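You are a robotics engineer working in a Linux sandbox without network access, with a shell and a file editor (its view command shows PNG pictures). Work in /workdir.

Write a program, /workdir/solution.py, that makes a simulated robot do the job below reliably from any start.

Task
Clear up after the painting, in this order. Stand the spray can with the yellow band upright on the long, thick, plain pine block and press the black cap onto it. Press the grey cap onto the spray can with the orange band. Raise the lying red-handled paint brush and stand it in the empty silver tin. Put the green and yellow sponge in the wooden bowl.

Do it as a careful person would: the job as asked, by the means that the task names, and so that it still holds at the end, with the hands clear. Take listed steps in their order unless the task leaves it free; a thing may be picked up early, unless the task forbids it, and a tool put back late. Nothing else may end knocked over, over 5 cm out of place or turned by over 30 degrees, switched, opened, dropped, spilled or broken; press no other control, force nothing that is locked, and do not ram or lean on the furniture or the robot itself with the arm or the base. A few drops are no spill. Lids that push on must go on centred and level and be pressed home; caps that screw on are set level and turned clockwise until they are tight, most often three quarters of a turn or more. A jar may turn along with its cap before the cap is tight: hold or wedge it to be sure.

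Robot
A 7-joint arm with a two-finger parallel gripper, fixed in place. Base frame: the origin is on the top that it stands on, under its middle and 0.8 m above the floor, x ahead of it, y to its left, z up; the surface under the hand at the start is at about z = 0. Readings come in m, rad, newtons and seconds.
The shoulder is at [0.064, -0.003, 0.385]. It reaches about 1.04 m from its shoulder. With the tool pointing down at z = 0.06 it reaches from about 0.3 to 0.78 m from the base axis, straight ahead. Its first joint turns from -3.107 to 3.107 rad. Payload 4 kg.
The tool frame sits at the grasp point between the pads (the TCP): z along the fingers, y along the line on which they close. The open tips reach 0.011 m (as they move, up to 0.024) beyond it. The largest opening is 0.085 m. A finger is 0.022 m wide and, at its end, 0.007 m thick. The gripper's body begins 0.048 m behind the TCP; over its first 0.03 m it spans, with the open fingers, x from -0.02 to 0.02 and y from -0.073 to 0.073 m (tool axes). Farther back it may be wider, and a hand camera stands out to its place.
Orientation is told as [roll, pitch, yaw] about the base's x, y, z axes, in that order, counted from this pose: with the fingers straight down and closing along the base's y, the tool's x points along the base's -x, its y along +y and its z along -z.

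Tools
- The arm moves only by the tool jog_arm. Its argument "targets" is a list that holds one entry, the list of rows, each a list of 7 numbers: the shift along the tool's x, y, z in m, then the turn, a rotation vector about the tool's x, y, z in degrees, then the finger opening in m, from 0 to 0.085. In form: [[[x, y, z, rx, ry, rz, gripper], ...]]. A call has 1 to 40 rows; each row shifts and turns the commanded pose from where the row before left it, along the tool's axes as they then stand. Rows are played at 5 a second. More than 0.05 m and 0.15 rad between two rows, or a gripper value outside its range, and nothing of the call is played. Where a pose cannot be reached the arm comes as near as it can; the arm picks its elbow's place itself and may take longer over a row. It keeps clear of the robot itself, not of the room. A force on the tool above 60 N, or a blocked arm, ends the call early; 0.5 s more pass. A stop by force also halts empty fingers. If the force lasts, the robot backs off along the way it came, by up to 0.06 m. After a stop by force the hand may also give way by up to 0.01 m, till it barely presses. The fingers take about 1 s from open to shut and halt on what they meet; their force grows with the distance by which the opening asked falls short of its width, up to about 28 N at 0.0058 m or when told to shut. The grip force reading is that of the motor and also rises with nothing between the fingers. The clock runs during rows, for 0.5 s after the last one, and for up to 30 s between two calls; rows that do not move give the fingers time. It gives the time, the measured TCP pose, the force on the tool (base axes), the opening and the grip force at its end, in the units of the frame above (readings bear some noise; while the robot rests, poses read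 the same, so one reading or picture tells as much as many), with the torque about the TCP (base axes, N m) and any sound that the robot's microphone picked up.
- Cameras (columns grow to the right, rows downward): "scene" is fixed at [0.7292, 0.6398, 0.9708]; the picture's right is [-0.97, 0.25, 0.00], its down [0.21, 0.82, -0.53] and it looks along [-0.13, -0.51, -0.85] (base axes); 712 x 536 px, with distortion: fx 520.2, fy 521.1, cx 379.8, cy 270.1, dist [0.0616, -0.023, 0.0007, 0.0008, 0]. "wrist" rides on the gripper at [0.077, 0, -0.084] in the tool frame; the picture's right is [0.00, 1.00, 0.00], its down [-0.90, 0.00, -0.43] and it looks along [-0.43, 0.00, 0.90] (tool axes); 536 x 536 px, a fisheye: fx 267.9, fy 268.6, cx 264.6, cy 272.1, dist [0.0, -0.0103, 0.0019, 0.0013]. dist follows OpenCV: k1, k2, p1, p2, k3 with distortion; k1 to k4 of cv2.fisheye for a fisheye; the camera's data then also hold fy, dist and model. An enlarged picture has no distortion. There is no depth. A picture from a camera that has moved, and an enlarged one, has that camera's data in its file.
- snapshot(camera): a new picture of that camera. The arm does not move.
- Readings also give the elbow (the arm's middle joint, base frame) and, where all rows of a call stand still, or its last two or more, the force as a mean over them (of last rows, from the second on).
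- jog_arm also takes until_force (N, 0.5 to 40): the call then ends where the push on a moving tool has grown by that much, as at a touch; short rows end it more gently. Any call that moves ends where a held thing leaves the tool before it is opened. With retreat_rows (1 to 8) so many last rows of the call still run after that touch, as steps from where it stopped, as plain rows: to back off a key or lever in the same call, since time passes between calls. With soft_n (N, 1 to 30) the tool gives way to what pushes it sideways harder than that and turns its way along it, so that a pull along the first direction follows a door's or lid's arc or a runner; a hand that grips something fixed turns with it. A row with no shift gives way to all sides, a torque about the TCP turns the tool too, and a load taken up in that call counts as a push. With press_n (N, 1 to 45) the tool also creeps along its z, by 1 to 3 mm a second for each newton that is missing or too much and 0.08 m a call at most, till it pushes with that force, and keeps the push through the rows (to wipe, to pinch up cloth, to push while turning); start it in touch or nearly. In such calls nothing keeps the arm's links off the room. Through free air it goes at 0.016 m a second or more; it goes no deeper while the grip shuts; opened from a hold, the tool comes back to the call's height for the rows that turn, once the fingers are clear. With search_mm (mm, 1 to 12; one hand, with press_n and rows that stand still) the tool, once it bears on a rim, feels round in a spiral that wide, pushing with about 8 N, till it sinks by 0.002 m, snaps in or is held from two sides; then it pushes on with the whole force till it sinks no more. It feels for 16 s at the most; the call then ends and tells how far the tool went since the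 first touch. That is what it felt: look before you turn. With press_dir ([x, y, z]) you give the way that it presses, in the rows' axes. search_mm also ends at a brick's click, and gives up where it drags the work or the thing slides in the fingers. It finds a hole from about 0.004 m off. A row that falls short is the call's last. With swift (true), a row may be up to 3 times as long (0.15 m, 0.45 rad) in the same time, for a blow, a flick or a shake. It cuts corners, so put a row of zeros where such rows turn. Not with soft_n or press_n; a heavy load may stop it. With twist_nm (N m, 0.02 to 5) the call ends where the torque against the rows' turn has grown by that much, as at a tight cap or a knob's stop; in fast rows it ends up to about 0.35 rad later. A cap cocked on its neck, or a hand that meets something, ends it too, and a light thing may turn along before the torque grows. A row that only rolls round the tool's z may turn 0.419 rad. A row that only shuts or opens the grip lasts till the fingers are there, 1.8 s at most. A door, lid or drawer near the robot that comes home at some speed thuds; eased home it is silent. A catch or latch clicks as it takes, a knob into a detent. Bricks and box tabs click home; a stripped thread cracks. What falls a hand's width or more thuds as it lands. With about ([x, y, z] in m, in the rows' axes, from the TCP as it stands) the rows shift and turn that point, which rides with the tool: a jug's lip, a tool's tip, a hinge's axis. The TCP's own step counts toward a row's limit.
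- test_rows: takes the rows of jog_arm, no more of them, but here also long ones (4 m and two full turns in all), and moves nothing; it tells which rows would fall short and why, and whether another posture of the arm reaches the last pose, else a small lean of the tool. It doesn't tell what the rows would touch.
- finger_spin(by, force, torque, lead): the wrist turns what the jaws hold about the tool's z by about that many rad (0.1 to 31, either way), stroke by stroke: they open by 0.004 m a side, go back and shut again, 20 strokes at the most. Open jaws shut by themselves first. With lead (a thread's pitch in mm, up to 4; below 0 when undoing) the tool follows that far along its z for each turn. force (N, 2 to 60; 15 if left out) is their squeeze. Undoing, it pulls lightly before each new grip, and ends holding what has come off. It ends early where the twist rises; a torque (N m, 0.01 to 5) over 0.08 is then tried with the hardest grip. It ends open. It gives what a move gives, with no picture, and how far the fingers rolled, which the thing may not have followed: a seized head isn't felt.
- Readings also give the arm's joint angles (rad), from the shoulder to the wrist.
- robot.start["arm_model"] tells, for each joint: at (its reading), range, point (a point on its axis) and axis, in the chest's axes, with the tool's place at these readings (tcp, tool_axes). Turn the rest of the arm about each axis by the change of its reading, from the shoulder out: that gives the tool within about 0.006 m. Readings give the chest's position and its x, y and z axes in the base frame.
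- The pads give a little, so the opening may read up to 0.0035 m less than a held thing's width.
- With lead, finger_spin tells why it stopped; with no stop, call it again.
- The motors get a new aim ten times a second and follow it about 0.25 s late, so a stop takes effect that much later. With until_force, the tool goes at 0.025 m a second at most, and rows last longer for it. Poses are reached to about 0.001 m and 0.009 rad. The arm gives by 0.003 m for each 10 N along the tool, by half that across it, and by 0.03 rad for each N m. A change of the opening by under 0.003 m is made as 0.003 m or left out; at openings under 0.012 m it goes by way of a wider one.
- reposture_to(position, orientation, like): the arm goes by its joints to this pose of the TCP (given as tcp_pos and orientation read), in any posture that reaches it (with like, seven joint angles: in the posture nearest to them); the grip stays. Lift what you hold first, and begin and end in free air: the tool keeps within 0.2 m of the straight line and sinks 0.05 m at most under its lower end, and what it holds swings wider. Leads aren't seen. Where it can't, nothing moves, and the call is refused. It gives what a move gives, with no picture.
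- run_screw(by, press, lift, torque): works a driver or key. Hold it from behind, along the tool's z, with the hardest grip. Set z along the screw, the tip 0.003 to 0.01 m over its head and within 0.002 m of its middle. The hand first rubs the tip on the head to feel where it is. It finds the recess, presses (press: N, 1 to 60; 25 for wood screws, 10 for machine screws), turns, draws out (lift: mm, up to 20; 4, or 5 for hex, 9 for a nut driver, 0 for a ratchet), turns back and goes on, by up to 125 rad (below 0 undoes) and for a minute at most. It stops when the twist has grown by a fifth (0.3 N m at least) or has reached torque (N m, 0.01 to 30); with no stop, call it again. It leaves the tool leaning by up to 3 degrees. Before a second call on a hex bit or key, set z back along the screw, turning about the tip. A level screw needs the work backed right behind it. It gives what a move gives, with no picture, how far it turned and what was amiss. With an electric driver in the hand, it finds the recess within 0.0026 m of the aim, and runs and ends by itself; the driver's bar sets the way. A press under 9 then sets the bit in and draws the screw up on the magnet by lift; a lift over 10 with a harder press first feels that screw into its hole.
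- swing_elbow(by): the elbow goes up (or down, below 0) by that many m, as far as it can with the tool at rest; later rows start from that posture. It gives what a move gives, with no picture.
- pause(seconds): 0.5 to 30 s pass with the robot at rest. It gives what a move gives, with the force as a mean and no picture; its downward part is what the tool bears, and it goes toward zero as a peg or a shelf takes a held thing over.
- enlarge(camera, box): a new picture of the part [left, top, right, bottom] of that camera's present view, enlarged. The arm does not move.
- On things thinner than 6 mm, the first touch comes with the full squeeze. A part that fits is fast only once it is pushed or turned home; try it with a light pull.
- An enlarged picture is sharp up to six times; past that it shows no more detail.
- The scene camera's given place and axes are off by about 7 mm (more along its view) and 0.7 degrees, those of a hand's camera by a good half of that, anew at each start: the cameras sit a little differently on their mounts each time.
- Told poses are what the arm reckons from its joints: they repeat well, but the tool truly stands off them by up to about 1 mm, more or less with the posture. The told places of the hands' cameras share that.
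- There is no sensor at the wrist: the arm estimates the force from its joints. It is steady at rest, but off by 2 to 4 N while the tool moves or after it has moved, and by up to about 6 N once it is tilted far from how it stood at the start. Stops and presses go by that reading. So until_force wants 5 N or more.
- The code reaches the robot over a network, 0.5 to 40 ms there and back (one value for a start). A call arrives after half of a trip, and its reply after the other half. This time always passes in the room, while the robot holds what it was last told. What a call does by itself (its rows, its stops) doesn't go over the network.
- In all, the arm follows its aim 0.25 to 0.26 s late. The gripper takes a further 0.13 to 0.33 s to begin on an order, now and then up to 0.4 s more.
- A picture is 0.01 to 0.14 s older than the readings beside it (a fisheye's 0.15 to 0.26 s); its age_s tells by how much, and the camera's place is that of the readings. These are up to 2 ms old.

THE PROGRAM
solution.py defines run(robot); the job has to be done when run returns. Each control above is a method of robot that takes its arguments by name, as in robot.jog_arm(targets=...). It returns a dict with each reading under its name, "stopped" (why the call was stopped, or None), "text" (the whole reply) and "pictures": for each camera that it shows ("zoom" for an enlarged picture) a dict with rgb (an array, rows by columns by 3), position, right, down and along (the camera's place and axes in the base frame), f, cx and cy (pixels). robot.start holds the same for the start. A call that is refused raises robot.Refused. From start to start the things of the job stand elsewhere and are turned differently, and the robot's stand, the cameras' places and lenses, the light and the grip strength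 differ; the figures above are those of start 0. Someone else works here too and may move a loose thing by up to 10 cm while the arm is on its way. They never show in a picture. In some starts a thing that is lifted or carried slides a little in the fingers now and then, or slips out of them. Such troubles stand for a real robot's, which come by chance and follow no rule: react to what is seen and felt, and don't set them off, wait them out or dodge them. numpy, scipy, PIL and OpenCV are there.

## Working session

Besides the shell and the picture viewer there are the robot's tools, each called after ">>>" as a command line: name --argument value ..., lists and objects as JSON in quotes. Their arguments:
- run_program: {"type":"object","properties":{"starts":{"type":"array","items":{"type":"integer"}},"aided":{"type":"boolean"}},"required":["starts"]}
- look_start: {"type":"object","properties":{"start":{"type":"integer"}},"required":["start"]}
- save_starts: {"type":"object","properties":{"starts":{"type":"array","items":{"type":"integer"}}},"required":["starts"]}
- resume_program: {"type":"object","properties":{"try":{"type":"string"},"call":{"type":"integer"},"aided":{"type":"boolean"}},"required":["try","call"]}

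Start 0 reads:
time: 0.0
tcp_pos: [0.2743, 0.351, 0.3746]
orientation: [0.0, 0.0, 0.0]
ft_force: [0.0, 0.0, 0.0]
wrist_torque: [0.0, 0.0, 0.0]
opening: 0.0853
grasp_force: 0.1
joint angles: [0.951, 0.281, -0.091, 1.634, 0.026, 1.229, 2.096]
elbow: [0.1321, 0.091, 0.7889]
chest position: [-0.0001, -0.0001, 0.3847]
chest axes: [[1.0, 0.0, 0.0], [0.0, 1.0, 0.0], [0.0, 0.0, 1.0]]
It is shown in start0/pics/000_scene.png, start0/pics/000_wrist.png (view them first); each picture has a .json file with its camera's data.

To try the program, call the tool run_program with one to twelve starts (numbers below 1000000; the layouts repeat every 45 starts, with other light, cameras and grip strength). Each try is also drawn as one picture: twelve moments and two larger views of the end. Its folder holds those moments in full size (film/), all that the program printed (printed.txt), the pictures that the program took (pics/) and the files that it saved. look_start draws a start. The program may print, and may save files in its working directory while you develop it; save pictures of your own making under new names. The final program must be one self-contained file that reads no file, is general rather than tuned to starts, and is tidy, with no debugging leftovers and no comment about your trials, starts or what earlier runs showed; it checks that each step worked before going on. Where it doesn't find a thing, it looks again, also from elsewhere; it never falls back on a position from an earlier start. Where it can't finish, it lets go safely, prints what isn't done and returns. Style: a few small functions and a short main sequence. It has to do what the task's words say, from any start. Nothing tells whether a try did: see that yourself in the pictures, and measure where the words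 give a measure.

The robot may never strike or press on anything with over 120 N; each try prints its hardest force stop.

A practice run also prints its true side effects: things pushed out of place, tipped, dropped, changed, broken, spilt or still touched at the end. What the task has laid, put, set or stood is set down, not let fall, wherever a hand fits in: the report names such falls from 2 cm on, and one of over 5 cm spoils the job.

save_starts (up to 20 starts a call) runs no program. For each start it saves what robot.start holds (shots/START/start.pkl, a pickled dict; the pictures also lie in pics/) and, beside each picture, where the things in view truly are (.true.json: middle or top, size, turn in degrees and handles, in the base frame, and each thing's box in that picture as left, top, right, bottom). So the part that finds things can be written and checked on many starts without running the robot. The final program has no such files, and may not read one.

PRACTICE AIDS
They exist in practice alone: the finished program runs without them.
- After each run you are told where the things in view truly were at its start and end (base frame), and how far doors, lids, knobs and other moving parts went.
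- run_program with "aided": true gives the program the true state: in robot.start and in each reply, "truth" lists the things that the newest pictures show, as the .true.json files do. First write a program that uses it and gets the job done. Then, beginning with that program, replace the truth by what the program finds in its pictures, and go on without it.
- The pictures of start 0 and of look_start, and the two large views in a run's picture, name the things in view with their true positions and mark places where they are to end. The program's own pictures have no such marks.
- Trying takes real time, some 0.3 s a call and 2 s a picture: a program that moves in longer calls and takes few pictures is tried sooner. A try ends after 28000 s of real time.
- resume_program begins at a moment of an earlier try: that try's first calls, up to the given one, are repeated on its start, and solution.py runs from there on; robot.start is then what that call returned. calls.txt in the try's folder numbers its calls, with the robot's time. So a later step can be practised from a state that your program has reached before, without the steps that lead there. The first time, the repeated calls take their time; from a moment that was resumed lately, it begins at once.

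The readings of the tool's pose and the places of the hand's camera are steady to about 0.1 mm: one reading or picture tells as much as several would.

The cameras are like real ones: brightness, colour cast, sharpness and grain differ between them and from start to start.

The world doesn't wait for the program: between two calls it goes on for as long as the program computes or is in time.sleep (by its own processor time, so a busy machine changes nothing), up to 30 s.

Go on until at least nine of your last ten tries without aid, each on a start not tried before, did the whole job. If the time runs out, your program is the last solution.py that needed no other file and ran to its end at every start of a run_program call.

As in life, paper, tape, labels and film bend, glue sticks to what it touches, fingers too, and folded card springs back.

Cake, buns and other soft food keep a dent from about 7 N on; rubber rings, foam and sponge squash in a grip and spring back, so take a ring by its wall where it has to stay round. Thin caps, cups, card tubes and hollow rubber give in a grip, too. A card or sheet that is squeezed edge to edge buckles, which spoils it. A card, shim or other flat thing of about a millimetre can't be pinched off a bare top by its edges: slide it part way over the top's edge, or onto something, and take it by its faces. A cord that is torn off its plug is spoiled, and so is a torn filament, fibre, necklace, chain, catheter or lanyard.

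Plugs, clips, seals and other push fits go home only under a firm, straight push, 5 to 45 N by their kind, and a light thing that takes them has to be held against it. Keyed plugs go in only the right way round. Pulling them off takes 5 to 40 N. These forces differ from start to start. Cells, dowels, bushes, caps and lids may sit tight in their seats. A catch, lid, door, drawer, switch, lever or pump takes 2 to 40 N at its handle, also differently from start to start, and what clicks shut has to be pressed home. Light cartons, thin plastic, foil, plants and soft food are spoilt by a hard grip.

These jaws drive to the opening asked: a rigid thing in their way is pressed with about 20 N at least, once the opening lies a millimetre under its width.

```bash
cd /workdir; ls -laR . | head -50; cat start0/pics/*.json; nproc; python3 -c "import cv2, scipy, numpy; print(cv2.__version__, scipy.__version__, numpy.__version__)"; pip list 2>/dev/null
```

```text
.:
total 16
drwxr-xr-x  4 agent agent 4096 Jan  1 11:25 .
drwxr-xr-x 22 root  root  4096 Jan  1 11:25 ..
drwxr-xr-x  2 agent agent 4096 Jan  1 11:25 pics
drwxr-xr-x  3 agent agent 4096 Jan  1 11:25 start0

./pics:
total 8
drwxr-xr-x 2 agent agent 4096 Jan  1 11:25 .
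drwxr-xr-x 4 agent agent 4096 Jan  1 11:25 ..

./start0:
total 12
drwxr-xr-x 3 agent agent 4096 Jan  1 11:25 .
drwxr-xr-x 4 agent agent 4096 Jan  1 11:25 ..
drwxr-xr-x 2 agent agent 4096 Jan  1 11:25 pics

./start0/pics:
total 1004
drwxr-xr-x 2 agent agent   4096 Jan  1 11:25 .
drwxr-xr-x 3 agent agent   4096 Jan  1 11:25 ..
-rw-r--r-- 1 agent agent    274 Jan  1  1970 000_scene.json
-rw-r--r-- 1 agent agent 555215 Jan  1  1970 000_scene.png
-rw-r--r-- 1 agent agent    267 Jan  1  1970 000_wrist.json
-rw-r--r-- 1 agent agent 451568 Jan  1  1970 000_wrist.png
{"position": [0.7292, 0.6398, 0.9708], "right": [-0.9678, 0.2517, 0.0], "down": [0.2141, 0.8236, -0.5252], "along": [-0.1322, -0.5083, -0.851], "f": 520.2, "cx": 379.8, "cy": 270.1, "fy": 521.1, "dist": [0.0616, -0.023, 0.0007, 0.0008, 0], "model": "radial", "age_s": 0.039}{"position": [0.1979, 0.351, 0.4591], "right": [0.0002, 1.0, 0.0007], "down": [0.9021, -0.0005, 0.4315], "along": [0.4315, 0.0006, -0.9021], "f": 267.9, "cx": 264.6, "cy": 272.1, "fy": 268.6, "dist": [0.0, -0.0103, 0.0019, 0.0013], "model": "fisheye", "age_s": 0.206}2
4.12.0 1.16.1 2.3.5
```

View /workdir/start0/pics/000_scene.png

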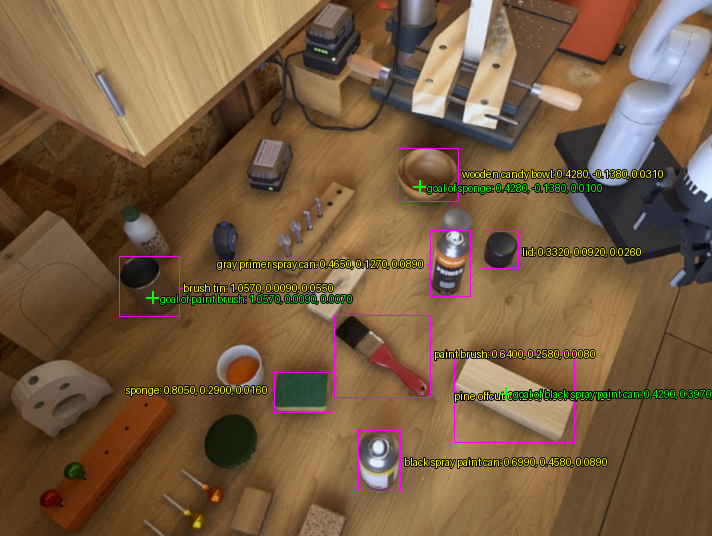

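View /workdir/start0/pics/000_wrist.png

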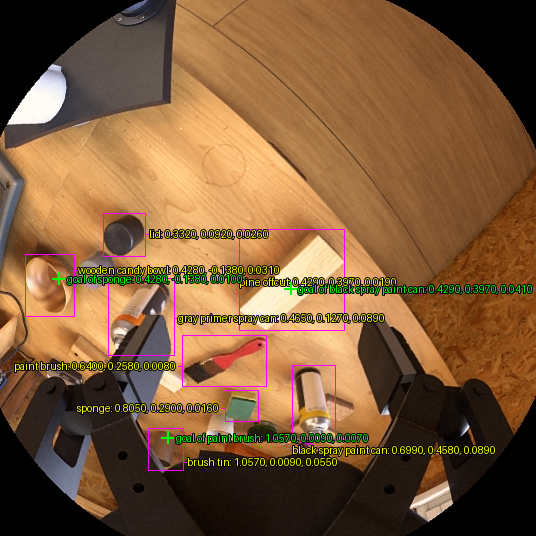

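>>> save_starts --starts '[0,1,2,3,4,5,6,7,8,9,10,11,12,13,14,15,16,17,18,19]'

```text
shots/0: start.pkl, pics/000_scene.true.json, pics/000_wrist.true.json
shots/1: start.pkl, pics/000_scene.true.json, pics/000_wrist.true.json
shots/2: start.pkl, pics/000_scene.true.json, pics/000_wrist.true.json
shots/3: start.pkl, pics/000_scene.true.json, pics/000_wrist.true.json
shots/4: start.pkl, pics/000_scene.true.json, pics/000_wrist.true.json
shots/5: start.pkl, pics/000_scene.true.json, pics/000_wrist.true.json
shots/6: start.pkl, pics/000_scene.true.json, pics/000_wrist.true.json
shots/7: start.pkl, pics/000_scene.true.json, pics/000_wrist.true.json
shots/8: start.pkl, pics/000_scene.true.json, pics/000_wrist.true.json
shots/9: start.pkl, pics/000_scene.true.json, pics/000_wrist.true.json
shots/10: start.pkl, pics/000_scene.true.json, pics/000_wrist.true.json
shots/11: start.pkl, pics/000_scene.true.json, pics/000_wrist.true.json
shots/12: start.pkl, pics/000_scene.true.json, pics/000_wrist.true.json
shots/13: start.pkl, pics/000_scene.true.json, pics/000_wrist.true.json
shots/14: start.pkl, pics/000_scene.true.json, pics/000_wrist.true.json
shots/15: start.pkl, pics/000_scene.true.json, pics/000_wrist.true.json
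shots/16: start.pkl, pics/000_scene.true.json, pics/000_wrist.true.json
shots/17: start.pkl, pics/000_scene.true.json, pics/000_wrist.true.json
shots/18: start.pkl, pics/000_scene.true.json, pics/000_wrist.true.json
shots/19: start.pkl, pics/000_scene.true.json, pics/000_wrist.true.json
```

```bash
cd /workdir; ls -la shots/0 shots/0/pics; cat shots/0/pics/000_scene.true.json; echo; cat shots/0/pics/000_wrist.true.json; echo; python3 -c "
import pickle
d=pickle.load(open('shots/0/start.pkl','rb'))
for k,v in d.items():
    if k=='pictures':
        for c,p in v.items():
            print(c,{a:(b if a!='rgb' else b.shape) for a,b in p.items()})
    else: print(k,v)
"; free -g; python3 -m pip list 2>/dev/null; python3 --version; which gcc g++ cc
```

```text
shots/0:
total 1976
drwxr-xr-x  3 agent agent    4096 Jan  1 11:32 .
drwxr-xr-x 22 agent agent    4096 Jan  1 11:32 ..
drwxr-xr-x  2 agent agent    4096 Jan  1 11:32 pics
-rw-r--r--  1 agent agent 2009683 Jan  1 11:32 start.pkl

shots/0/pics:
total 1020
drwxr-xr-x 2 agent agent   4096 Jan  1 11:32 .
drwxr-xr-x 3 agent agent   4096 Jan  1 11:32 ..
-rw-r--r-- 1 agent agent    274 Jan  1  1970 000_scene.json
-rw-r--r-- 1 agent agent 560349 Jan  1  1970 000_scene.png
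-rw-r--r-- 1 agent agent   1470 Jan  1  1970 000_scene.true.json
-rw-r--r-- 1 agent agent    267 Jan  1  1970 000_wrist.json
-rw-r--r-- 1 agent agent 455620 Jan  1  1970 000_wrist.png
-rw-r--r-- 1 agent agent   1468 Jan  1  1970 000_wrist.true.json
{"time_s": 0.0, "things": [{"name": "black spray paint can", "centre": [0.699, 0.458, 0.089], "size": [0.066, 0.066, 0.179], "yaw": 22.0, "tilt": 0, "foot_top_z": [0.0, 0.179], "box": [358, 430, 400, 491]}, {"name": "pine offcut", "centre": [0.429, 0.397, 0.019], "size": [0.2, 0.07, 0.038], "yaw": -43.0, "tilt": 0, "foot_top_z": [0.0, 0.038], "box": [454, 352, 574, 442]}, {"name": "gray primer spray can", "centre": [0.465, 0.127, 0.089], "size": [0.066, 0.066, 0.179], "yaw": 159.0, "tilt": 0, "foot_top_z": [0.0, 0.179], "box": [430, 230, 470, 296]}, {"name": "paint brush", "centre": [0.64, 0.258, 0.008], "size": [0.22, 0.051, 0.017], "yaw": -56.0, "tilt": 0, "foot_top_z": [0.0, 0.017], "handles": [[0.604, 0.311, 0.008]], "box": [334, 315, 430, 397]}, {"name": "brush tin", "centre": [1.057, 0.009, 0.055], "size": [0.076, 0.076, 0.11], "yaw": 133.0, "tilt": 0, "foot_top_z": [0.0, 0.11], "box": [119, 256, 179, 316]}, {"name": "sponge", "centre": [0.805, 0.29, 0.016], "corners": [[0.84, 0.249, 0.003], [0.856, 0.307, 0.017], [0.769, 0.331, 0.029], [0.753, 0.273, 0.003]], "top_z": 0.032, "box": [274, 372, 329, 412]}, {"name": "wooden candy bowl", "centre": [0.428, -0.138, 0.031], "size": [0.14, 0.136, 0.061], "yaw": -44.0, "tilt": 0, "foot_top_z": [0.0, 0.061], "box": [397, 148, 458, 201]}, {"name": "lid", "centre": [0.332, 0.092, 0.026], "size": [0.066, 0.066, 0.051], "yaw": -135.0, "tilt": 0, "foot_top_z": [0.0, 0.052], "box": [483, 231, 518, 268]}]}
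{"time_s": 0.0, "things": [{"name": "black spray paint can", "centre": [0.699, 0.458, 0.089], "size": [0.066, 0.066, 0.179], "yaw": 22.0, "tilt": 0, "foot_top_z": [0.0, 0.179], "box": [292, 365, 335, 440]}, {"name": "pine offcut", "centre": [0.429, 0.397, 0.019], "size": [0.2, 0.07, 0.038], "yaw": -43.0, "tilt": 0, "foot_top_z": [0.0, 0.038], "box": [239, 229, 344, 330]}, {"name": "gray primer spray can", "centre": [0.465, 0.127, 0.089], "size": [0.066, 0.066, 0.179], "yaw": 159.0, "tilt": 0, "foot_top_z": [0.0, 0.179], "box": [108, 278, 174, 355]}, {"name": "paint brush", "centre": [0.64, 0.258, 0.008], "size": [0.22, 0.051, 0.017], "yaw": -56.0, "tilt": 0, "foot_top_z": [0.0, 0.017], "handles": [[0.604, 0.311, 0.008]], "box": [182, 335, 266, 386]}, {"name": "brush tin", "centre": [1.057, 0.009, 0.055], "size": [0.076, 0.076, 0.11], "yaw": 133.0, "tilt": 0, "foot_top_z": [0.0, 0.11], "box": [148, 428, 183, 470]}, {"name": "sponge", "centre": [0.805, 0.29, 0.016], "corners": [[0.84, 0.249, 0.003], [0.856, 0.307, 0.017], [0.769, 0.331, 0.029], [0.753, 0.273, 0.003]], "top_z": 0.032, "box": [225, 390, 258, 421]}, {"name": "wooden candy bowl", "centre": [0.428, -0.138, 0.031], "size": [0.14, 0.136, 0.061], "yaw": -44.0, "tilt": 0, "foot_top_z": [0.0, 0.061], "box": [25, 254, 74, 316]}, {"name": "lid", "centre": [0.332, 0.092, 0.026], "size": [0.066, 0.066, 0.051], "yaw": -135.0, "tilt": 0, "foot_top_z": [0.0, 0.052], "box": [103, 213, 145, 256]}]}
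stopped None
text time: 0.0
tcp_pos: [0.2743, 0.351, 0.3746]
orientation: [0.0, 0.0, 0.0]
ft_force: [0.0, 0.0, 0.0]
wrist_torque: [0.0, 0.0, 0.0]
opening: 0.0853
grasp_force: 0.1
joint angles: [0.951, 0.281, -0.091, 1.634, 0.026, 1.229, 2.096]
elbow: [0.1321, 0.091, 0.7889]
chest position: [-0.0001, -0.0001, 0.3847]
chest axes: [[1.0, 0.0, 0.0], [0.0, 1.0, 0.0], [0.0, 0.0, 1.0]]
time 0.0
tcp_pos [0.2743, 0.351, 0.3746]
orientation [0.0, 0.0, 0.0]
ft_force [0.0, 0.0, 0.0]
wrist_torque [0.0, 0.0, 0.0]
opening 0.0853
grasp_force 0.1
joint angles [0.951, 0.281, -0.091, 1.634, 0.026, 1.229, 2.096]
elbow [0.1321, 0.091, 0.7889]
chest position [-0.0001, -0.0001, 0.3847]
chest axes [[1.0, 0.0, 0.0], [0.0, 1.0, 0.0], [0.0, 0.0, 1.0]]
scene {'position': array([0.7292, 0.6398, 0.9708]), 'right': array([-0.9678,  0.2517,  0.    ]), 'down': array([ 0.2141,  0.8236, -0.5252]), 'along': array([-0.1322, -0.5083, -0.851 ]), 'f': 520.2, 'cx': 379.8, 'cy': 270.1, 'fy': 521.1, 'dist': array([ 0.0616, -0.023 ,  0.0007,  0.0008,  0.    ]), 'model': 'radial', 'age_s': 0.039, 'rgb': (536, 712, 3)}
wrist {'position': array([0.1979, 0.351 , 0.4591]), 'right': array([2.e-04, 1.e+00, 7.e-04]), 'down': array([ 9.021e-01, -5.000e-04,  4.315e-01]), 'along': array([ 4.315e-01,  6.000e-04, -9.021e-01]), 'f': 267.9, 'cx': 264.6, 'cy': 272.1, 'fy': 268.6, 'dist': array([ 0.    , -0.0103,  0.0019,  0.0013]), 'model': 'fisheye', 'age_s': 0.206, 'rgb': (536, 536, 3)}
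arm_model {'at': [0.95051, 0.28047, -0.09006, 1.63345, 0.02618, 1.22889, 2.09597], 'range': [[-3.05433, 3.05433], [-2.19911, 2.19911], [-3.05433, 3.05433], [0.03491, 2.53073], [-3.05433, 3.05433], [-2.04204, 2.04204], [-3.05433, 3.05433]], 'point': [[0.06, 0.0, -0.1283], [0.0644, -0.0031, 0.0], [0.1034, 0.0405, 0.2022], [0.1318, 0.0912, 0.4045], [0.2247, 0.2643, 0.3348], [0.2745, 0.3508, 0.2993], [0.2743, 0.3509, 0.1318]], 'axis': [[0.0, 0.0, 1.0], [-0.8137, 0.5813, 0.0], [-0.1609, -0.2252, -0.9609], [-0.8607, 0.5086, 0.0249], [-0.4721, -0.8153, 0.3353], [-0.8654, 0.5011, 0.0002], [0.0001, -0.0002, 1.0]], 'slides': [False, False, False, False, False, False, False], 'tcp': [0.2743, 0.3509, -0.0102], 'tool_axes': [[-1.0, -0.0003, 0.0001], [-0.0003, 1.0, 0.0002], [-0.0001, 0.0002, -1.0]]}
               total        used        free      shared  buff/cache   available
Mem:               3           0           3           0           0           3
Swap:              0           0           0
Python 3.13.15which: no gcc in (/usr/local/sbin:/usr/local/bin:/usr/sbin:/usr/bin:/sbin:/bin)
which: no g++ in (/usr/local/sbin:/usr/local/bin:/usr/sbin:/usr/bin:/sbin:/bin)
which: no cc in (/usr/local/sbin:/usr/local/bin:/usr/sbin:/usr/bin:/sbin:/bin)
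```

>>> save_starts --starts '[20,21,22,23,24,25,26,27,28,29,30,31,32,33,34,35,36,37,38,39]'

```text
shots/20: start.pkl, pics/000_scene.true.json, pics/000_wrist.true.json
shots/21: start.pkl, pics/000_scene.true.json, pics/000_wrist.true.json
shots/22: start.pkl, pics/000_scene.true.json, pics/000_wrist.true.json
shots/23: start.pkl, pics/000_scene.true.json, pics/000_wrist.true.json
shots/24: start.pkl, pics/000_scene.true.json, pics/000_wrist.true.json
shots/25: start.pkl, pics/000_scene.true.json, pics/000_wrist.true.json
shots/26: start.pkl, pics/000_scene.true.json, pics/000_wrist.true.json
shots/27: start.pkl, pics/000_scene.true.json, pics/000_wrist.true.json
shots/28: start.pkl, pics/000_scene.true.json, pics/000_wrist.true.json
shots/29: start.pkl, pics/000_scene.true.json, pics/000_wrist.true.json
shots/30: start.pkl, pics/000_scene.true.json, pics/000_wrist.true.json
shots/31: start.pkl, pics/000_scene.true.json, pics/000_wrist.true.json
shots/32: start.pkl, pics/000_scene.true.json, pics/000_wrist.true.json
shots/33: start.pkl, pics/000_scene.true.json, pics/000_wrist.true.json
shots/34: start.pkl, pics/000_scene.true.json, pics/000_wrist.true.json
shots/35: start.pkl, pics/000_scene.true.json, pics/000_wrist.true.json
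shots/36: start.pkl, pics/000_scene.true.json, pics/000_wrist.true.json
shots/37: start.pkl, pics/000_scene.true.json, pics/000_wrist.true.json
shots/38: start.pkl, pics/000_scene.true.json, pics/000_wrist.true.json
shots/39: start.pkl, pics/000_scene.true.json, pics/000_wrist.true.json
```

>>> save_starts --starts '[40,41,42,43,44,45,46,47,48,49,50,51,52,53,54,55,56,57,58,59]'

```text
shots/40: start.pkl, pics/000_scene.true.json, pics/000_wrist.true.json
shots/41: start.pkl, pics/000_scene.true.json, pics/000_wrist.true.json
shots/42: start.pkl, pics/000_scene.true.json, pics/000_wrist.true.json
shots/43: start.pkl, pics/000_scene.true.json, pics/000_wrist.true.json
shots/44: start.pkl, pics/000_scene.true.json, pics/000_wrist.true.json
shots/45: start.pkl, pics/000_scene.true.json, pics/000_wrist.true.json
shots/46: start.pkl, pics/000_scene.true.json, pics/000_wrist.true.json
shots/47: start.pkl, pics/000_scene.true.json, pics/000_wrist.true.json
shots/48: start.pkl, pics/000_scene.true.json, pics/000_wrist.true.json
shots/49: start.pkl, pics/000_scene.true.json, pics/000_wrist.true.json
shots/50: start.pkl, pics/000_scene.true.json, pics/000_wrist.true.json
shots/51: start.pkl, pics/000_scene.true.json, pics/000_wrist.true.json
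shots/52: start.pkl, pics/000_scene.true.json, pics/000_wrist.true.json
shots/53: start.pkl, pics/000_scene.true.json, pics/000_wrist.true.json
shots/54: start.pkl, pics/000_scene.true.json, pics/000_wrist.true.json
shots/55: start.pkl, pics/000_scene.true.json, pics/000_wrist.true.json
shots/56: start.pkl, pics/000_scene.true.json, pics/000_wrist.true.json
shots/57: start.pkl, pics/000_scene.true.json, pics/000_wrist.true.json
shots/58: start.pkl, pics/000_scene.true.json, pics/000_wrist.true.json
shots/59: start.pkl, pics/000_scene.true.json, pics/000_wrist.true.json
```

```bash
cd /workdir; mkdir -p dev view; cat > dev/mont.py <<'E'
import sys, cv2, numpy as np
def mont(files, cols, out, scale=1.0, labels=None):
    ims=[]
    for i,f in enumerate(files):
        im=cv2.imread(f) if isinstance(f,str) else f.copy()
        if scale!=1: im=cv2.resize(im,None,fx=scale,fy=scale,interpolation=cv2.INTER_AREA if scale<1 else cv2.INTER_CUBIC)
        if labels: cv2.putText(im,str(labels[i]),(4,16),0,0.5,(0,255,255),1,cv2.LINE_AA)
        ims.append(im)
    h=max(i.shape[0] for i in ims); w=max(i.shape[1] for i in ims)
    rows=(len(ims)+cols-1)//cols
    M=np.zeros((rows*h,cols*w,3),np.uint8)
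    for k,im in enumerate(ims):
        M[k//cols*h:k//cols*h+im.shape[0],k%cols*w:k%cols*w+im.shape[1]]=im
    cv2.imwrite(out,M)
E
python3 - <<'E'
import sys; sys.path.insert(0,'dev')
from mont import mont
import pickle,cv2
for a in range(0,24,6):
    ims=[pickle.load(open(f'shots/{s}/start.pkl','rb'))['pictures']['scene']['rgb'][:,:,::-1].copy() for s in range(a,a+6)]
    mont(ims,3,f'view/sc{a}.png',0.9,list(range(a,a+6)))
E
```

```text
(no output)
```

View /workdir/view/sc0.png

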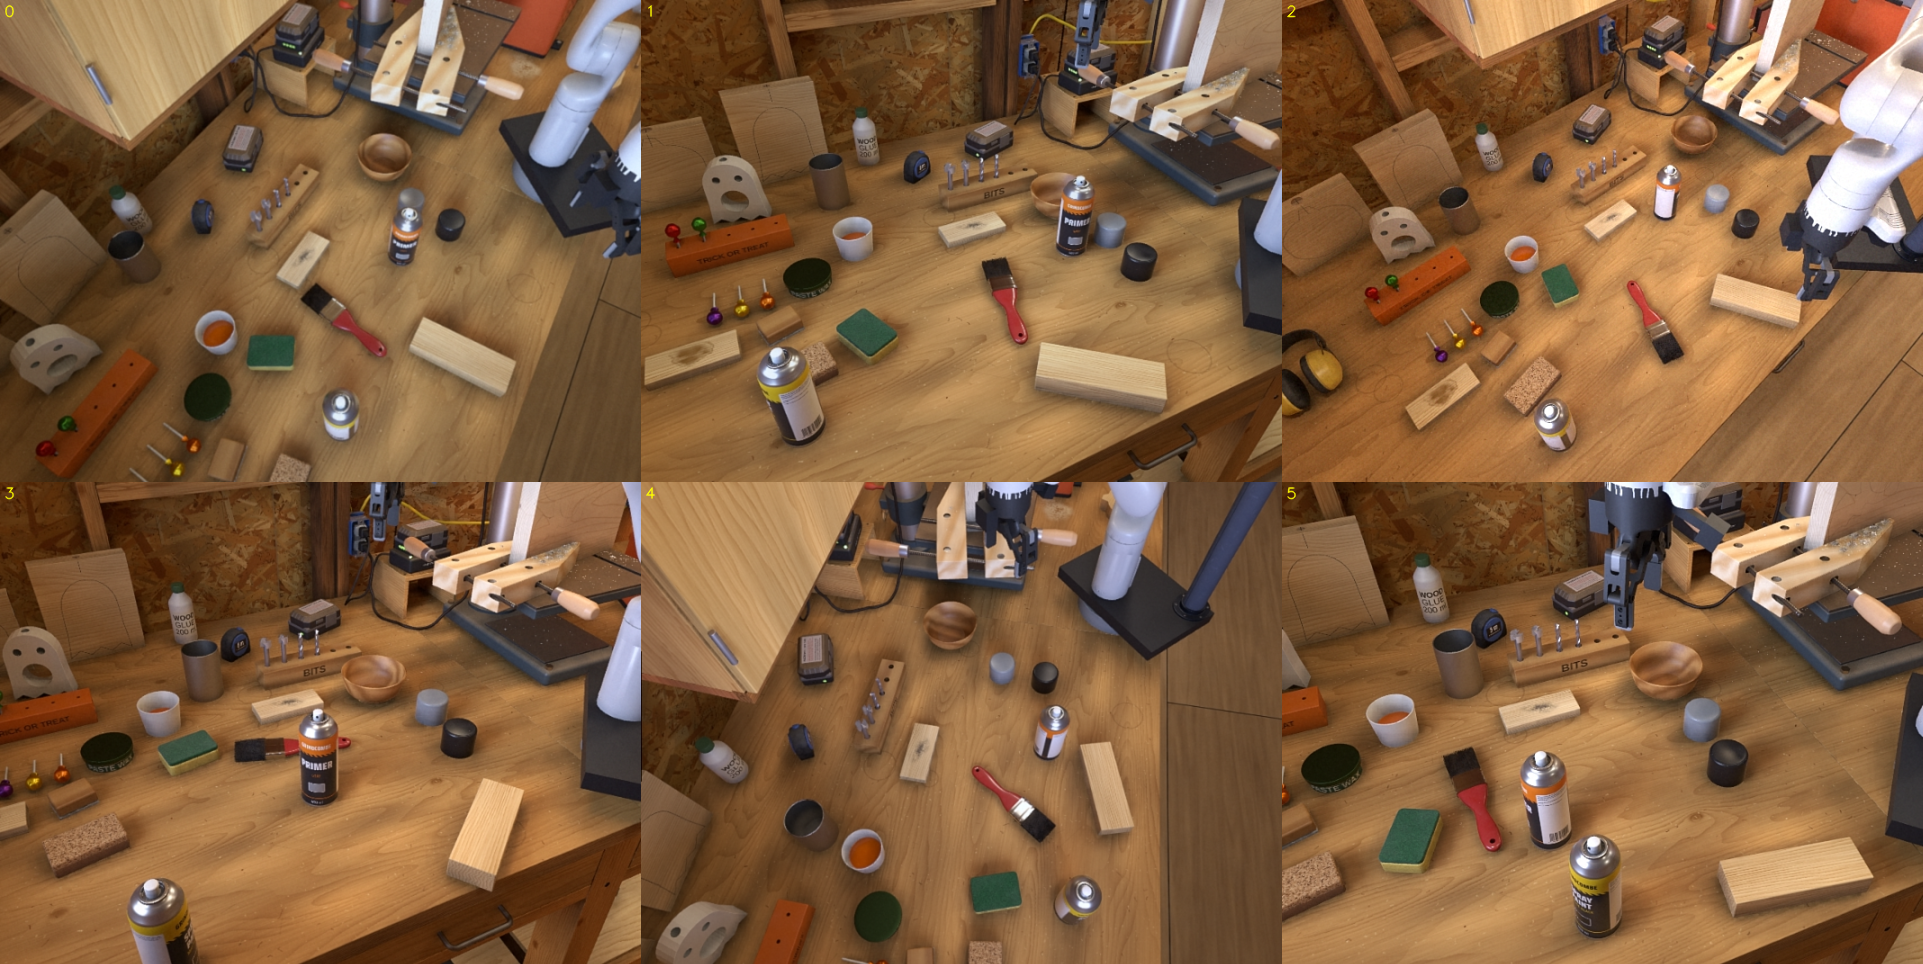

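```bash
cd /workdir; python3 - <<'E'
import json,pickle,numpy as np
np.set_printoptions(precision=3,suppress=True,linewidth=200)
for s in range(48):
    T={}
    vis={}
    for c in ('wrist','scene'):
        for t in json.load(open(f'shots/{s}/pics/000_{c}.true.json'))['things']:
            T.setdefault(t['name'],[])
            if not any(u['centre']==t['centre'] for u in T[t['name']]): T[t['name']].append(t)
    d=pickle.load(open(f'shots/{s}/start.pkl','rb'))
    o=f"{s:2d} "
    for n in sorted(T):
        for t in T[n]:
            o+=f"{n[:5]}({t['centre'][0]:.2f},{t['centre'][1]:.2f}" + (f",{t['yaw']:.0f}" if n[:2] in('pi','pa') else '')+") "
    print(o)
E
```

```text
 0 black(0.70,0.46) brush(1.06,0.01) gray (0.47,0.13) lid(0.33,0.09) paint(0.64,0.26,-56) pine (0.43,0.40,-43) spong(0.81,0.29) woode(0.43,-0.14) 
 1 black(0.73,0.58) brush(1.01,0.05) front(0.17,-0.17) gray (0.44,0.03) hands(0.23,-0.25) lid(0.37,-0.03) lid(0.30,0.06) paint(0.52,0.23,-59) pine (0.33,0.36,7) rear (0.46,-0.30) spong(0.72,0.41) wood (0.22,-0.28) wood (0.23,-0.29) wood (0.31,-0.34) woode(0.49,-0.10) woode(0.30,-0.32) 
 2 black(0.72,0.60) brush(1.05,0.08) gray (0.51,0.01) paint(0.54,0.34,119) pine (0.30,0.28,164) spong(0.77,0.27) woode(0.43,-0.27) 
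 3 black(0.58,0.68) brush(0.89,0.09) front(0.20,-0.13) gray (0.54,0.31) hands(0.27,-0.22) mediu(0.75,-0.03) paint(0.63,0.21,28) pine (0.25,0.31,84) rear (0.49,-0.27) spong(0.80,0.30) thick(0.72,-0.06) thin (0.69,-0.09) wood (0.34,-0.30) wood (0.27,-0.26) woode(0.54,-0.03) woode(0.33,-0.28) 
 4 black(0.62,0.54) brush(0.97,0.13) front(0.20,-0.13) gray (0.44,0.24) hands(0.27,-0.22) lid(0.40,0.01) paint(0.59,0.30,102) pine (0.40,0.39,-118) rear (0.49,-0.27) spong(0.73,0.44) wood (0.25,-0.24) wood (0.27,-0.26) wood (0.34,-0.30) wood (0.24,-0.26) woode(0.44,-0.17) woode(0.33,-0.28) 
 5 black(0.46,0.46) brush(0.91,0.10) front(0.24,-0.10) gray (0.58,0.35) lid(0.37,0.13) lid(0.44,0.04) paint(0.73,0.34,-42) pine (0.22,0.30,-145) spong(0.76,0.45) woode(0.54,-0.04) 
 6 black(0.67,0.56) brush(0.99,0.13) gray (0.52,0.06) paint(0.64,0.23,-101) pine (0.38,0.33,-120) spong(0.61,0.40) woode(0.40,-0.17) 
 7 black(0.48,0.45) brush(1.01,-0.01) gray (0.55,0.14) lid(0.33,0.09) paint(0.63,0.32,-52) pine (0.20,0.18,-156) spong(0.74,0.44) woode(0.49,-0.22) 
 8 black(0.57,0.50) brush(0.91,0.09) gray (0.51,0.18) hands(0.31,-0.18) paint(0.62,0.30,164) pine (0.33,0.37,175) rear (0.53,-0.23) spong(0.75,0.40) wood (0.38,-0.27) wood (0.30,-0.22) wood (0.29,-0.20) wood (0.28,-0.23) wood (0.28,-0.26) wood (0.26,-0.25) woode(0.49,-0.13) woode(0.37,-0.25) 
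 9 black(0.66,0.57) brush(0.85,0.21) gray (0.52,0.12) lid(0.37,0.13) paint(0.71,0.32,118) pine (0.42,0.37,-60) spong(0.82,0.44) woode(0.51,-0.21) 
10 black(0.55,0.64) brush(0.71,0.22) gray (0.61,-0.00) lid(0.40,0.16) paint(0.50,0.46,-51) pine (0.38,0.36,92) spong(0.65,0.52) woode(0.44,-0.09) 
11 black(0.50,0.59) brush(0.90,0.06) gray (0.49,0.36) hands(0.31,-0.18) paint(0.64,0.17,58) pine (0.23,0.28,50) rear (0.53,-0.23) spong(0.69,0.54) wood (0.38,-0.27) wood (0.30,-0.22) wood (0.29,-0.20) wood (0.28,-0.23) wood (0.28,-0.26) wood (0.26,-0.25) woode(0.57,-0.17) woode(0.37,-0.25) 
12 black(0.65,0.45) brush(0.95,0.14) front(0.28,-0.06) gray (0.59,0.34) hands(0.34,-0.15) lid(0.47,0.08) paint(0.67,0.27,44) pine (0.40,0.40,-33) rear (0.56,-0.19) spong(0.85,0.31) wood (0.32,-0.17) wood (0.34,-0.18) wood (0.31,-0.19) wood (0.41,-0.23) woode(0.56,-0.05) woode(0.40,-0.21) 
13 black(0.50,0.58) brush(1.01,0.12) front(0.17,-0.17) gray (0.46,0.11) hands(0.23,-0.25) lid(0.37,-0.03) lid(0.30,0.06) paint(0.63,0.31,-45) pine (0.33,0.38,32) rear (0.46,-0.30) spong(0.69,0.39) wood (0.22,-0.28) wood (0.23,-0.29) wood (0.31,-0.34) woode(0.42,-0.27) woode(0.30,-0.32) 
14 black(0.43,0.40) brush(0.77,0.23) front(0.20,-0.13) gray (0.62,-0.02) hands(0.27,-0.22) large(0.78,0.00) lid(0.40,0.01) mediu(0.75,-0.03) paint(0.50,0.23,34) pine (0.25,0.34,13) rear (0.49,-0.27) spong(0.77,0.38) thick(0.72,-0.06) thin (0.69,-0.09) woode(0.47,-0.22) woode(0.33,-0.28) 
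15 black(0.59,0.68) brush(0.90,0.06) front(0.17,-0.17) gray (0.48,0.01) hands(0.23,-0.25) lid(0.37,-0.03) lid(0.30,0.06) mediu(0.71,-0.06) paint(0.63,0.22,-147) pine (0.43,0.35,-51) rear (0.46,-0.30) spong(0.73,0.40) wood (0.22,-0.28) wood (0.31,-0.34) woode(0.43,-0.15) woode(0.30,-0.32) 
16 black(0.54,0.41) brush(0.88,0.12) front(0.24,-0.10) gray (0.52,0.17) hands(0.31,-0.18) lid(0.37,0.13) lid(0.44,0.04) paint(0.63,0.32,22) pine (0.36,0.39,-135) rear (0.53,-0.23) spong(0.74,0.63) woode(0.51,-0.18) woode(0.37,-0.25) 
17 black(0.67,0.46) brush(0.87,0.27) front(0.28,-0.06) gray (0.55,0.22) hands(0.34,-0.15) paint(0.64,0.33,143) pine (0.52,0.48,-134) rear (0.56,-0.19) spong(0.82,0.47) wood (0.32,-0.17) wood (0.34,-0.18) wood (0.41,-0.23) wood (0.31,-0.19) wood (0.29,-0.21) woode(0.51,-0.09) woode(0.40,-0.21) 
18 black(0.71,0.62) brush(0.69,0.20) gray (0.50,0.26) paint(0.65,0.35,-145) pine (0.35,0.20,98) spong(0.61,0.49) woode(0.44,-0.24) 
19 black(0.67,0.74) brush(0.90,0.12) gray (0.56,0.16) lid(0.37,0.13) paint(0.72,0.29,14) pine (0.45,0.32,-17) spong(0.80,0.45) woode(0.32,-0.04) 
20 black(0.73,0.65) brush(0.93,0.10) gray (0.48,0.15) lid(0.37,0.13) lid(0.44,0.04) marke(0.73,0.12) paint(0.53,0.34,-145) pine (0.50,0.48,59) spong(0.77,0.40) woode(0.55,-0.17) 
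21 black(0.62,0.54) brush(1.04,0.02) gray (0.40,0.07) lid(0.30,0.06) lid(0.37,-0.03) marke(0.66,0.05) paint(0.41,0.29,-35) pine (0.18,0.25,-160) spong(0.72,0.21) woode(0.41,-0.21) 
22 black(0.77,-0.05) brush(0.69,-0.47) gray (0.57,-0.31) lid(0.30,-0.17) lid(0.29,-0.28) paint(0.70,-0.27,-113) pine (0.47,0.03,-16) spong(0.84,-0.21) woode(0.15,-0.28) 
23 black(0.65,0.26) brush(1.02,0.12) gray (0.62,0.14) lid(0.30,0.06) lid(0.37,-0.03) marke(0.66,0.05) paint(0.43,0.23,47) pine (0.30,0.30,-130) spong(0.71,0.41) woode(0.42,-0.22) 
24 black(0.75,0.61) brush(0.79,0.28) front(0.24,-0.10) gray (0.57,0.23) lid(0.37,0.13) lid(0.44,0.04) paint(0.66,0.39,52) pine (0.49,0.53,-103) spong(0.85,0.42) woode(0.47,-0.17) 
25 black(0.60,0.72) brush(0.98,0.07) front(0.20,-0.13) gray (0.49,0.08) hands(0.27,-0.22) lid(0.40,0.01) paint(0.69,0.29,-37) pine (0.24,0.28,-58) rear (0.49,-0.27) spong(0.75,0.44) wood (0.25,-0.24) wood (0.27,-0.26) wood (0.34,-0.30) wood (0.24,-0.26) woode(0.53,-0.06) woode(0.33,-0.28) 
26 black(0.62,0.71) brush(0.90,0.04) gray (0.45,0.06) lid(0.30,0.06) paint(0.58,0.19,-66) pine (0.40,0.31,-161) spong(0.71,0.37) woode(0.44,-0.24) 
27 black(0.78,0.67) brush(1.04,0.01) gray (0.52,0.33) paint(0.67,0.30,-135) pine (0.39,0.45,108) spong(0.80,0.30) woode(0.60,0.00) 
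28 black(0.62,0.46) brush(1.02,0.11) front(0.28,-0.06) gray (0.59,0.18) lid(0.40,0.16) paint(0.70,0.30,46) pine (0.51,0.37,-56) spong(0.84,0.29) woode(0.53,-0.07) 
29 black(0.60,0.60) brush(0.79,0.25) front(0.24,-0.10) gray (0.54,0.17) hands(0.31,-0.18) lid(0.37,0.13) lid(0.44,0.04) paint(0.61,0.32,-68) pine (0.39,0.38,36) rear (0.53,-0.23) spong(0.67,0.52) woode(0.55,-0.16) 
30 black(0.49,0.53) brush(1.05,0.06) front(0.20,-0.13) gray (0.51,-0.04) hands(0.27,-0.22) lid(0.40,0.01) paint(0.57,0.29,68) pine (0.23,0.22,-149) rear (0.49,-0.27) spong(0.78,0.38) wood (0.34,-0.30) wood (0.27,-0.26) wood (0.25,-0.24) wood (0.24,-0.26) woode(0.44,-0.19) woode(0.33,-0.28) 
31 bit s(0.67,-0.11) black(0.41,0.48) brush(1.03,0.02) gray (0.42,0.08) large(0.74,-0.04) lid(0.37,-0.03) lid(0.30,0.06) marke(0.66,0.05) mediu(0.71,-0.06) paint(0.49,0.24,137) pine (0.24,0.33,-134) rear (0.46,-0.30) spong(0.55,0.37) thick(0.69,-0.09) thin (0.66,-0.12) woode(0.52,-0.07) 
32 black(0.67,0.43) brush(1.05,0.11) gray (0.54,0.23) hands(0.34,-0.15) paint(0.70,0.33,-135) pine (0.39,0.41,117) rear (0.56,-0.19) spong(0.75,0.60) wood (0.41,-0.23) wood (0.34,-0.18) wood (0.32,-0.17) wood (0.31,-0.19) wood (0.31,-0.23) wood (0.29,-0.21) woode(0.52,-0.14) woode(0.40,-0.21) 
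33 black(0.71,0.68) brush(1.07,0.09) front(0.24,-0.10) gray (0.51,0.12) lid(0.37,0.13) lid(0.44,0.04) paint(0.63,0.25,135) pine (0.20,0.21,-62) spong(0.67,0.36) woode(0.48,-0.13) 
34 black(0.63,0.70) brush(0.95,0.11) front(0.17,-0.17) gray (0.51,0.12) hands(0.23,-0.25) lid(0.37,-0.03) paint(0.65,0.26,156) pine (0.47,0.33,-133) rear (0.46,-0.30) spong(0.79,0.34) thick(0.69,-0.09) thin (0.66,-0.12) wood (0.31,-0.34) wood (0.23,-0.29) woode(0.40,-0.21) woode(0.30,-0.32) 
35 black(0.55,0.42) brush(0.82,0.17) gray (0.50,0.06) paint(0.55,0.20,-48) pine (0.33,0.37,39) spong(0.71,0.36) woode(0.36,-0.16) 
36 black(0.69,0.36) brush(0.92,0.10) front(0.24,-0.10) gray (0.39,0.24) hands(0.31,-0.18) lid(0.37,0.13) lid(0.44,0.04) paint(0.51,0.36,-33) pine (0.28,0.35,51) rear (0.53,-0.23) spong(0.80,0.41) wood (0.29,-0.20) wood (0.30,-0.22) wood (0.28,-0.23) woode(0.49,-0.18) woode(0.37,-0.25) 
37 black(0.65,0.58) brush(1.06,0.03) front(0.24,-0.10) gray (0.50,0.34) hands(0.31,-0.18) lid(0.44,0.04) paint(0.58,0.45,-21) pine (0.32,0.28,-89) rear (0.53,-0.23) shop (0.50,-0.18) spong(0.80,0.32) wood (0.29,-0.20) wood (0.30,-0.22) wood (0.38,-0.27) woode(0.52,-0.12) woode(0.37,-0.25) 
38 black(0.72,0.64) brush(0.99,0.08) front(0.24,-0.10) gray (0.59,0.21) hands(0.31,-0.18) paint(0.52,0.45,52) pine (0.28,0.27,-179) rear (0.53,-0.23) shop (0.50,-0.18) spong(0.72,0.40) wood (0.38,-0.27) wood (0.30,-0.22) wood (0.29,-0.20) wood (0.28,-0.23) woode(0.53,-0.06) woode(0.37,-0.25) 
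39 black(0.45,0.53) brush(1.03,0.06) gray (0.53,0.17) lid(0.37,0.13) paint(0.68,0.37,126) pine (0.40,0.40,-72) spong(0.73,0.51) woode(0.52,-0.13) 
40 black(0.46,0.52) brush(1.05,0.08) gray (0.67,0.18) paint(0.67,0.37,-49) pine (0.21,0.23,-172) spong(0.70,0.48) woode(0.53,-0.15) 
41 bit s(0.67,-0.11) black(0.71,0.41) brush(0.97,0.10) gray (0.57,-0.08) large(0.74,-0.04) lid(0.37,-0.03) lid(0.30,0.06) marke(0.66,0.05) mediu(0.71,-0.06) paint(0.66,0.23,140) pine (0.38,0.20,25) rear (0.46,-0.30) spong(0.61,0.49) thick(0.69,-0.09) thin (0.66,-0.12) woode(0.49,-0.24) 
42 black(0.50,0.58) brush(0.97,0.11) front(0.24,-0.10) gray (0.61,0.14) lid(0.37,0.13) lid(0.44,0.04) paint(0.72,0.35,-141) pine (0.57,0.36,-120) spong(0.73,0.61) woode(0.51,-0.06) 
43 black(0.76,0.68) brush(0.99,0.09) front(0.24,-0.10) gray (0.47,0.24) hands(0.31,-0.18) lid(0.44,0.04) paint(0.58,0.38,52) pine (0.28,0.35,-82) rear (0.53,-0.23) spong(0.77,0.28) thin (0.73,-0.05) wood (0.38,-0.27) wood (0.30,-0.22) wood (0.29,-0.20) woode(0.56,-0.15) woode(0.37,-0.25) 
44 bit s(0.67,-0.11) black(0.65,0.69) brush(0.82,0.06) gray (0.36,0.27) hands(0.23,-0.25) large(0.74,-0.04) lid(0.37,-0.03) mediu(0.71,-0.06) paint(0.63,0.28,-129) pine (0.23,0.25,-45) rear (0.46,-0.30) spong(0.77,0.24) thick(0.69,-0.09) thin (0.66,-0.12) woode(0.48,-0.25) woode(0.30,-0.32) 
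45 black(0.70,0.46) brush(1.06,0.01) gray (0.47,0.13) lid(0.33,0.09) paint(0.64,0.26,-56) pine (0.43,0.40,-43) spong(0.81,0.29) woode(0.43,-0.14) 
46 black(0.73,0.58) brush(1.01,0.05) gray (0.44,0.03) large(0.74,-0.04) lid(0.30,0.06) lid(0.37,-0.03) marke(0.66,0.05) mediu(0.71,-0.06) paint(0.52,0.23,-59) pine (0.33,0.36,7) spong(0.72,0.41) thick(0.69,-0.09) woode(0.49,-0.10) 
47 black(0.72,0.60) brush(1.05,0.08) front(0.17,-0.17) gray (0.51,0.01) hands(0.23,-0.25) lid(0.37,-0.03) lid(0.30,0.06) paint(0.54,0.34,119) pine (0.30,0.28,164) rear (0.46,-0.30) spong(0.77,0.27) wood (0.22,-0.28) wood (0.23,-0.29) wood (0.31,-0.34) woode(0.43,-0.27) woode(0.30,-0.32) 
```

```bash
cd /workdir; python3 - <<'E'
import json,pickle,numpy as np
np.set_printoptions(precision=2,suppress=True,linewidth=200)
S={}
for s in list(range(0,20))+[45,46,47]:
    d=pickle.load(open(f'shots/{s}/start.pkl','rb'))
    p=d['pictures']['scene'];w=d['pictures']['wrist']
    print(s,np.array(d['tcp_pos']),np.array(d['orientation']),p['position'],p['along'],p['f'],p['rgb'].shape[:2],w['f'],w['rgb'].shape[:2],w['model'],w['position']-d['tcp_pos'],w['along'])
for s in range(60):
    for c in ('wrist','scene'):
        for t in json.load(open(f'shots/{s}/pics/000_{c}.true.json'))['things']:
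            S.setdefault(t['name'],set()).add((tuple(t.get('size',[])),tuple(t.get('foot_top_z',[t.get('top_z')])),t.get('tilt')))
for k,v in S.items(): print(k,sorted(v)[:8],len(v))
E
```

```text
0 [0.27 0.35 0.37] [0. 0. 0.] [0.73 0.64 0.97] [-0.13 -0.51 -0.85] 520.2 (536, 712) 267.9 (536, 536) fisheye [-0.08  0.    0.08] [ 0.43  0.   -0.9 ]
1 [0.46 0.01 0.41] [ 0. -0.  0.] [0.33 0.92 0.73] [ 0.26 -0.73 -0.63] 582.6 (536, 712) 267.9 (536, 536) fisheye [-0.08 -0.    0.08] [ 0.43  0.   -0.9 ]
2 [0.32 0.41 0.36] [0. 0. 0.] [0.59 0.8  0.97] [ 0.03 -0.57 -0.82] 496.3 (536, 712) 267.9 (536, 536) fisheye [-0.08  0.    0.08] [ 0.43  0.   -0.9 ]
3 [ 0.54 -0.07  0.36] [-0.   -0.    0.01] [0.25 1.01 0.69] [ 0.28 -0.76 -0.58] 647.5 (536, 712) 267.9 (536, 536) fisheye [-0.08  0.    0.08] [ 0.43  0.   -0.9 ]
4 [0.42 0.02 0.4 ] [0. 0. 0.] [0.84 0.57 1.  ] [-0.27 -0.4  -0.88] 528.5 (536, 712) 267.9 (536, 536) fisheye [-0.08 -0.    0.08] [ 0.43  0.   -0.9 ]
5 [0.48 0.25 0.39] [0. 0. 0.] [0.25 0.84 0.79] [ 0.28 -0.66 -0.69] 688.2 (536, 712) 267.9 (536, 536) fisheye [-0.08  0.    0.08] [ 0.43  0.   -0.9 ]
6 [0.39 0.36 0.35] [0. 0. 0.] [0.89 0.88 0.71] [-0.28 -0.74 -0.62] 575.0 (536, 712) 267.9 (536, 536) fisheye [-0.08  0.    0.08] [ 0.43  0.   -0.9 ]
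7 [0.46 0.26 0.41] [0. 0. 0.] [0.72 0.72 0.91] [-0.16 -0.57 -0.81] 489.1 (536, 712) 267.9 (536, 536) fisheye [-0.08  0.    0.08] [ 0.43  0.   -0.9 ]
8 [ 0.45 -0.15  0.4 ] [0. 0. 0.] [1.   0.7  0.69] [-0.5  -0.59 -0.63] 510.0 (536, 712) 267.9 (536, 536) fisheye [-0.08 -0.    0.08] [ 0.43  0.   -0.9 ]
9 [0.24 0.35 0.36] [0. 0. 0.] [0.65 0.95 0.72] [-0.15 -0.75 -0.64] 575.4 (536, 712) 267.9 (536, 536) fisheye [-0.08 -0.    0.09] [ 0.43 -0.   -0.9 ]
10 [0.22 0.4  0.33] [ 0. -0.  0.] [0.98 0.36 1.  ] [-0.54 -0.06 -0.84] 600.3 (536, 712) 267.9 (536, 536) fisheye [-0.08 -0.    0.08] [ 0.43  0.   -0.9 ]
11 [ 0.52 -0.12  0.39] [ 0. -0.  0.] [0.2  0.66 0.98] [ 0.35 -0.43 -0.83] 592.1 (536, 712) 267.9 (536, 536) fisheye [-0.08  0.    0.08] [ 0.43  0.   -0.9 ]
12 [0.45 0.09 0.37] [0. 0. 0.] [0.16 0.79 0.73] [ 0.38 -0.6  -0.7 ] 636.2 (536, 712) 267.9 (536, 536) fisheye [-0.08  0.    0.08] [ 0.43  0.   -0.9 ]
13 [0.46 0.03 0.43] [0. 0. 0.] [0.71 0.78 0.91] [-0.17 -0.61 -0.77] 490.1 (536, 712) 267.9 (536, 536) fisheye [-0.08 -0.    0.08] [ 0.43  0.   -0.9 ]
14 [0.52 0.04 0.37] [0. 0. 0.] [0.05 0.71 0.87] [ 0.39 -0.54 -0.75] 597.5 (536, 712) 267.9 (536, 536) fisheye [-0.08  0.    0.08] [ 0.43 -0.   -0.9 ]
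15 [0.46 0.05 0.43] [0. 0. 0.] [0.33 0.98 0.81] [ 0.18 -0.7  -0.69] 585.1 (536, 712) 267.9 (536, 536) fisheye [-0.08  0.    0.08] [ 0.43  0.   -0.9 ]
16 [0.42 0.13 0.35] [0. 0. 0.] [0.63 0.94 0.9 ] [-0.06 -0.62 -0.78] 485.3 (536, 712) 267.9 (536, 536) fisheye [-0.08  0.    0.08] [ 0.43 -0.   -0.9 ]
17 [0.46 0.03 0.4 ] [0. 0. 0.] [0.53 0.9  0.82] [ 0.06 -0.68 -0.73] 594.6 (536, 712) 267.9 (536, 536) fisheye [-0.08  0.    0.08] [ 0.43 -0.   -0.9 ]
18 [0.24 0.39 0.42] [ 0.  0. -0.] [0.87 0.8  0.91] [-0.39 -0.48 -0.79] 499.3 (536, 712) 267.9 (536, 536) fisheye [-0.08  0.    0.08] [ 0.43 -0.   -0.9 ]
19 [0.29 0.36 0.38] [0. 0. 0.] [1.03 0.87 0.86] [-0.45 -0.54 -0.71] 534.8 (536, 712) 267.9 (536, 536) fisheye [-0.08  0.    0.08] [ 0.43 -0.   -0.9 ]
45 [0.46 0.27 0.4 ] [0. 0. 0.] [0.96 0.53 0.96] [-0.33 -0.46 -0.82] 519.0 (536, 712) 267.9 (536, 536) fisheye [-0.08 -0.    0.08] [ 0.43  0.   -0.9 ]
46 [0.51 0.19 0.35] [0. 0. 0.] [0.47 0.82 0.89] [ 0.09 -0.6  -0.79] 581.9 (536, 712) 267.9 (536, 536) fisheye [-0.08 -0.    0.09] [ 0.43  0.   -0.9 ]
47 [0.43 0.06 0.41] [0. 0. 0.] [1.02 0.48 1.06] [-0.41 -0.29 -0.86] 570.3 (536, 712) 267.9 (536, 536) fisheye [-0.08 -0.    0.08] [ 0.43 -0.   -0.9 ]
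black spray paint can [((0.066, 0.066, 0.179), (0.0, 0.179), 0)] 1
pine offcut [((0.2, 0.07, 0.038), (0.0, 0.038), 0)] 1
gray primer spray can [((0.066, 0.066, 0.179), (0.0, 0.179), 0)] 1
paint brush [((0.22, 0.051, 0.017), (0.0, 0.017), 0)] 1
brush tin [((0.076, 0.076, 0.11), (0.0, 0.11), 0)] 1
sponge [((), (0.032,), None)] 1
wooden candy bowl [((0.14, 0.136, 0.061), (0.0, 0.061), 0)] 1
lid [((0.066, 0.066, 0.051), (0.0, 0.052), 0)] 1
rear clamp handle [((), (None,), None)] 1
front clamp handle [((), (None,), None)] 1
handscrew jaw [((), (None,), None)] 1
wooden handscrew clamp [((0.339, 0.105, 0.052), (0.21, 0.262), 0)] 1
wood shavings [((0.006, 0.006, 0.005), (0.262, 0.266), 0), ((0.013, 0.011, 0.006), (0.262, 0.268), 0), ((0.015, 0.013, 0.004), (0.262, 0.266), 0), ((0.019, 0.017, 0.004), (0.262, 0.266), 0), ((0.019, 0.017, 0.006), (0.262, 0.268), 0), ((0.021, 0.015, 0.006), (0.262, 0.268), 0)] 6
thin twist bit [((0.009, 0.009, 0.1), (0.008, 0.108), 180)] 1
thick twist bit [((0.011, 0.011, 0.1), (0.008, 0.108), 180)] 1
medium forstner bit [((0.02, 0.02, 0.1), (0.008, 0.108), 180)] 1
large forstner bit [((0.025, 0.025, 0.1), (0.008, 0.108), 180)] 1
marked pine slat [((0.14, 0.06, 0.019), (0.0, 0.019), 0)] 1
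bit stand [((0.24, 0.06, 0.045), (0.0, 0.045), 0)] 1
shop light switch [((), (None,), None)] 1
```

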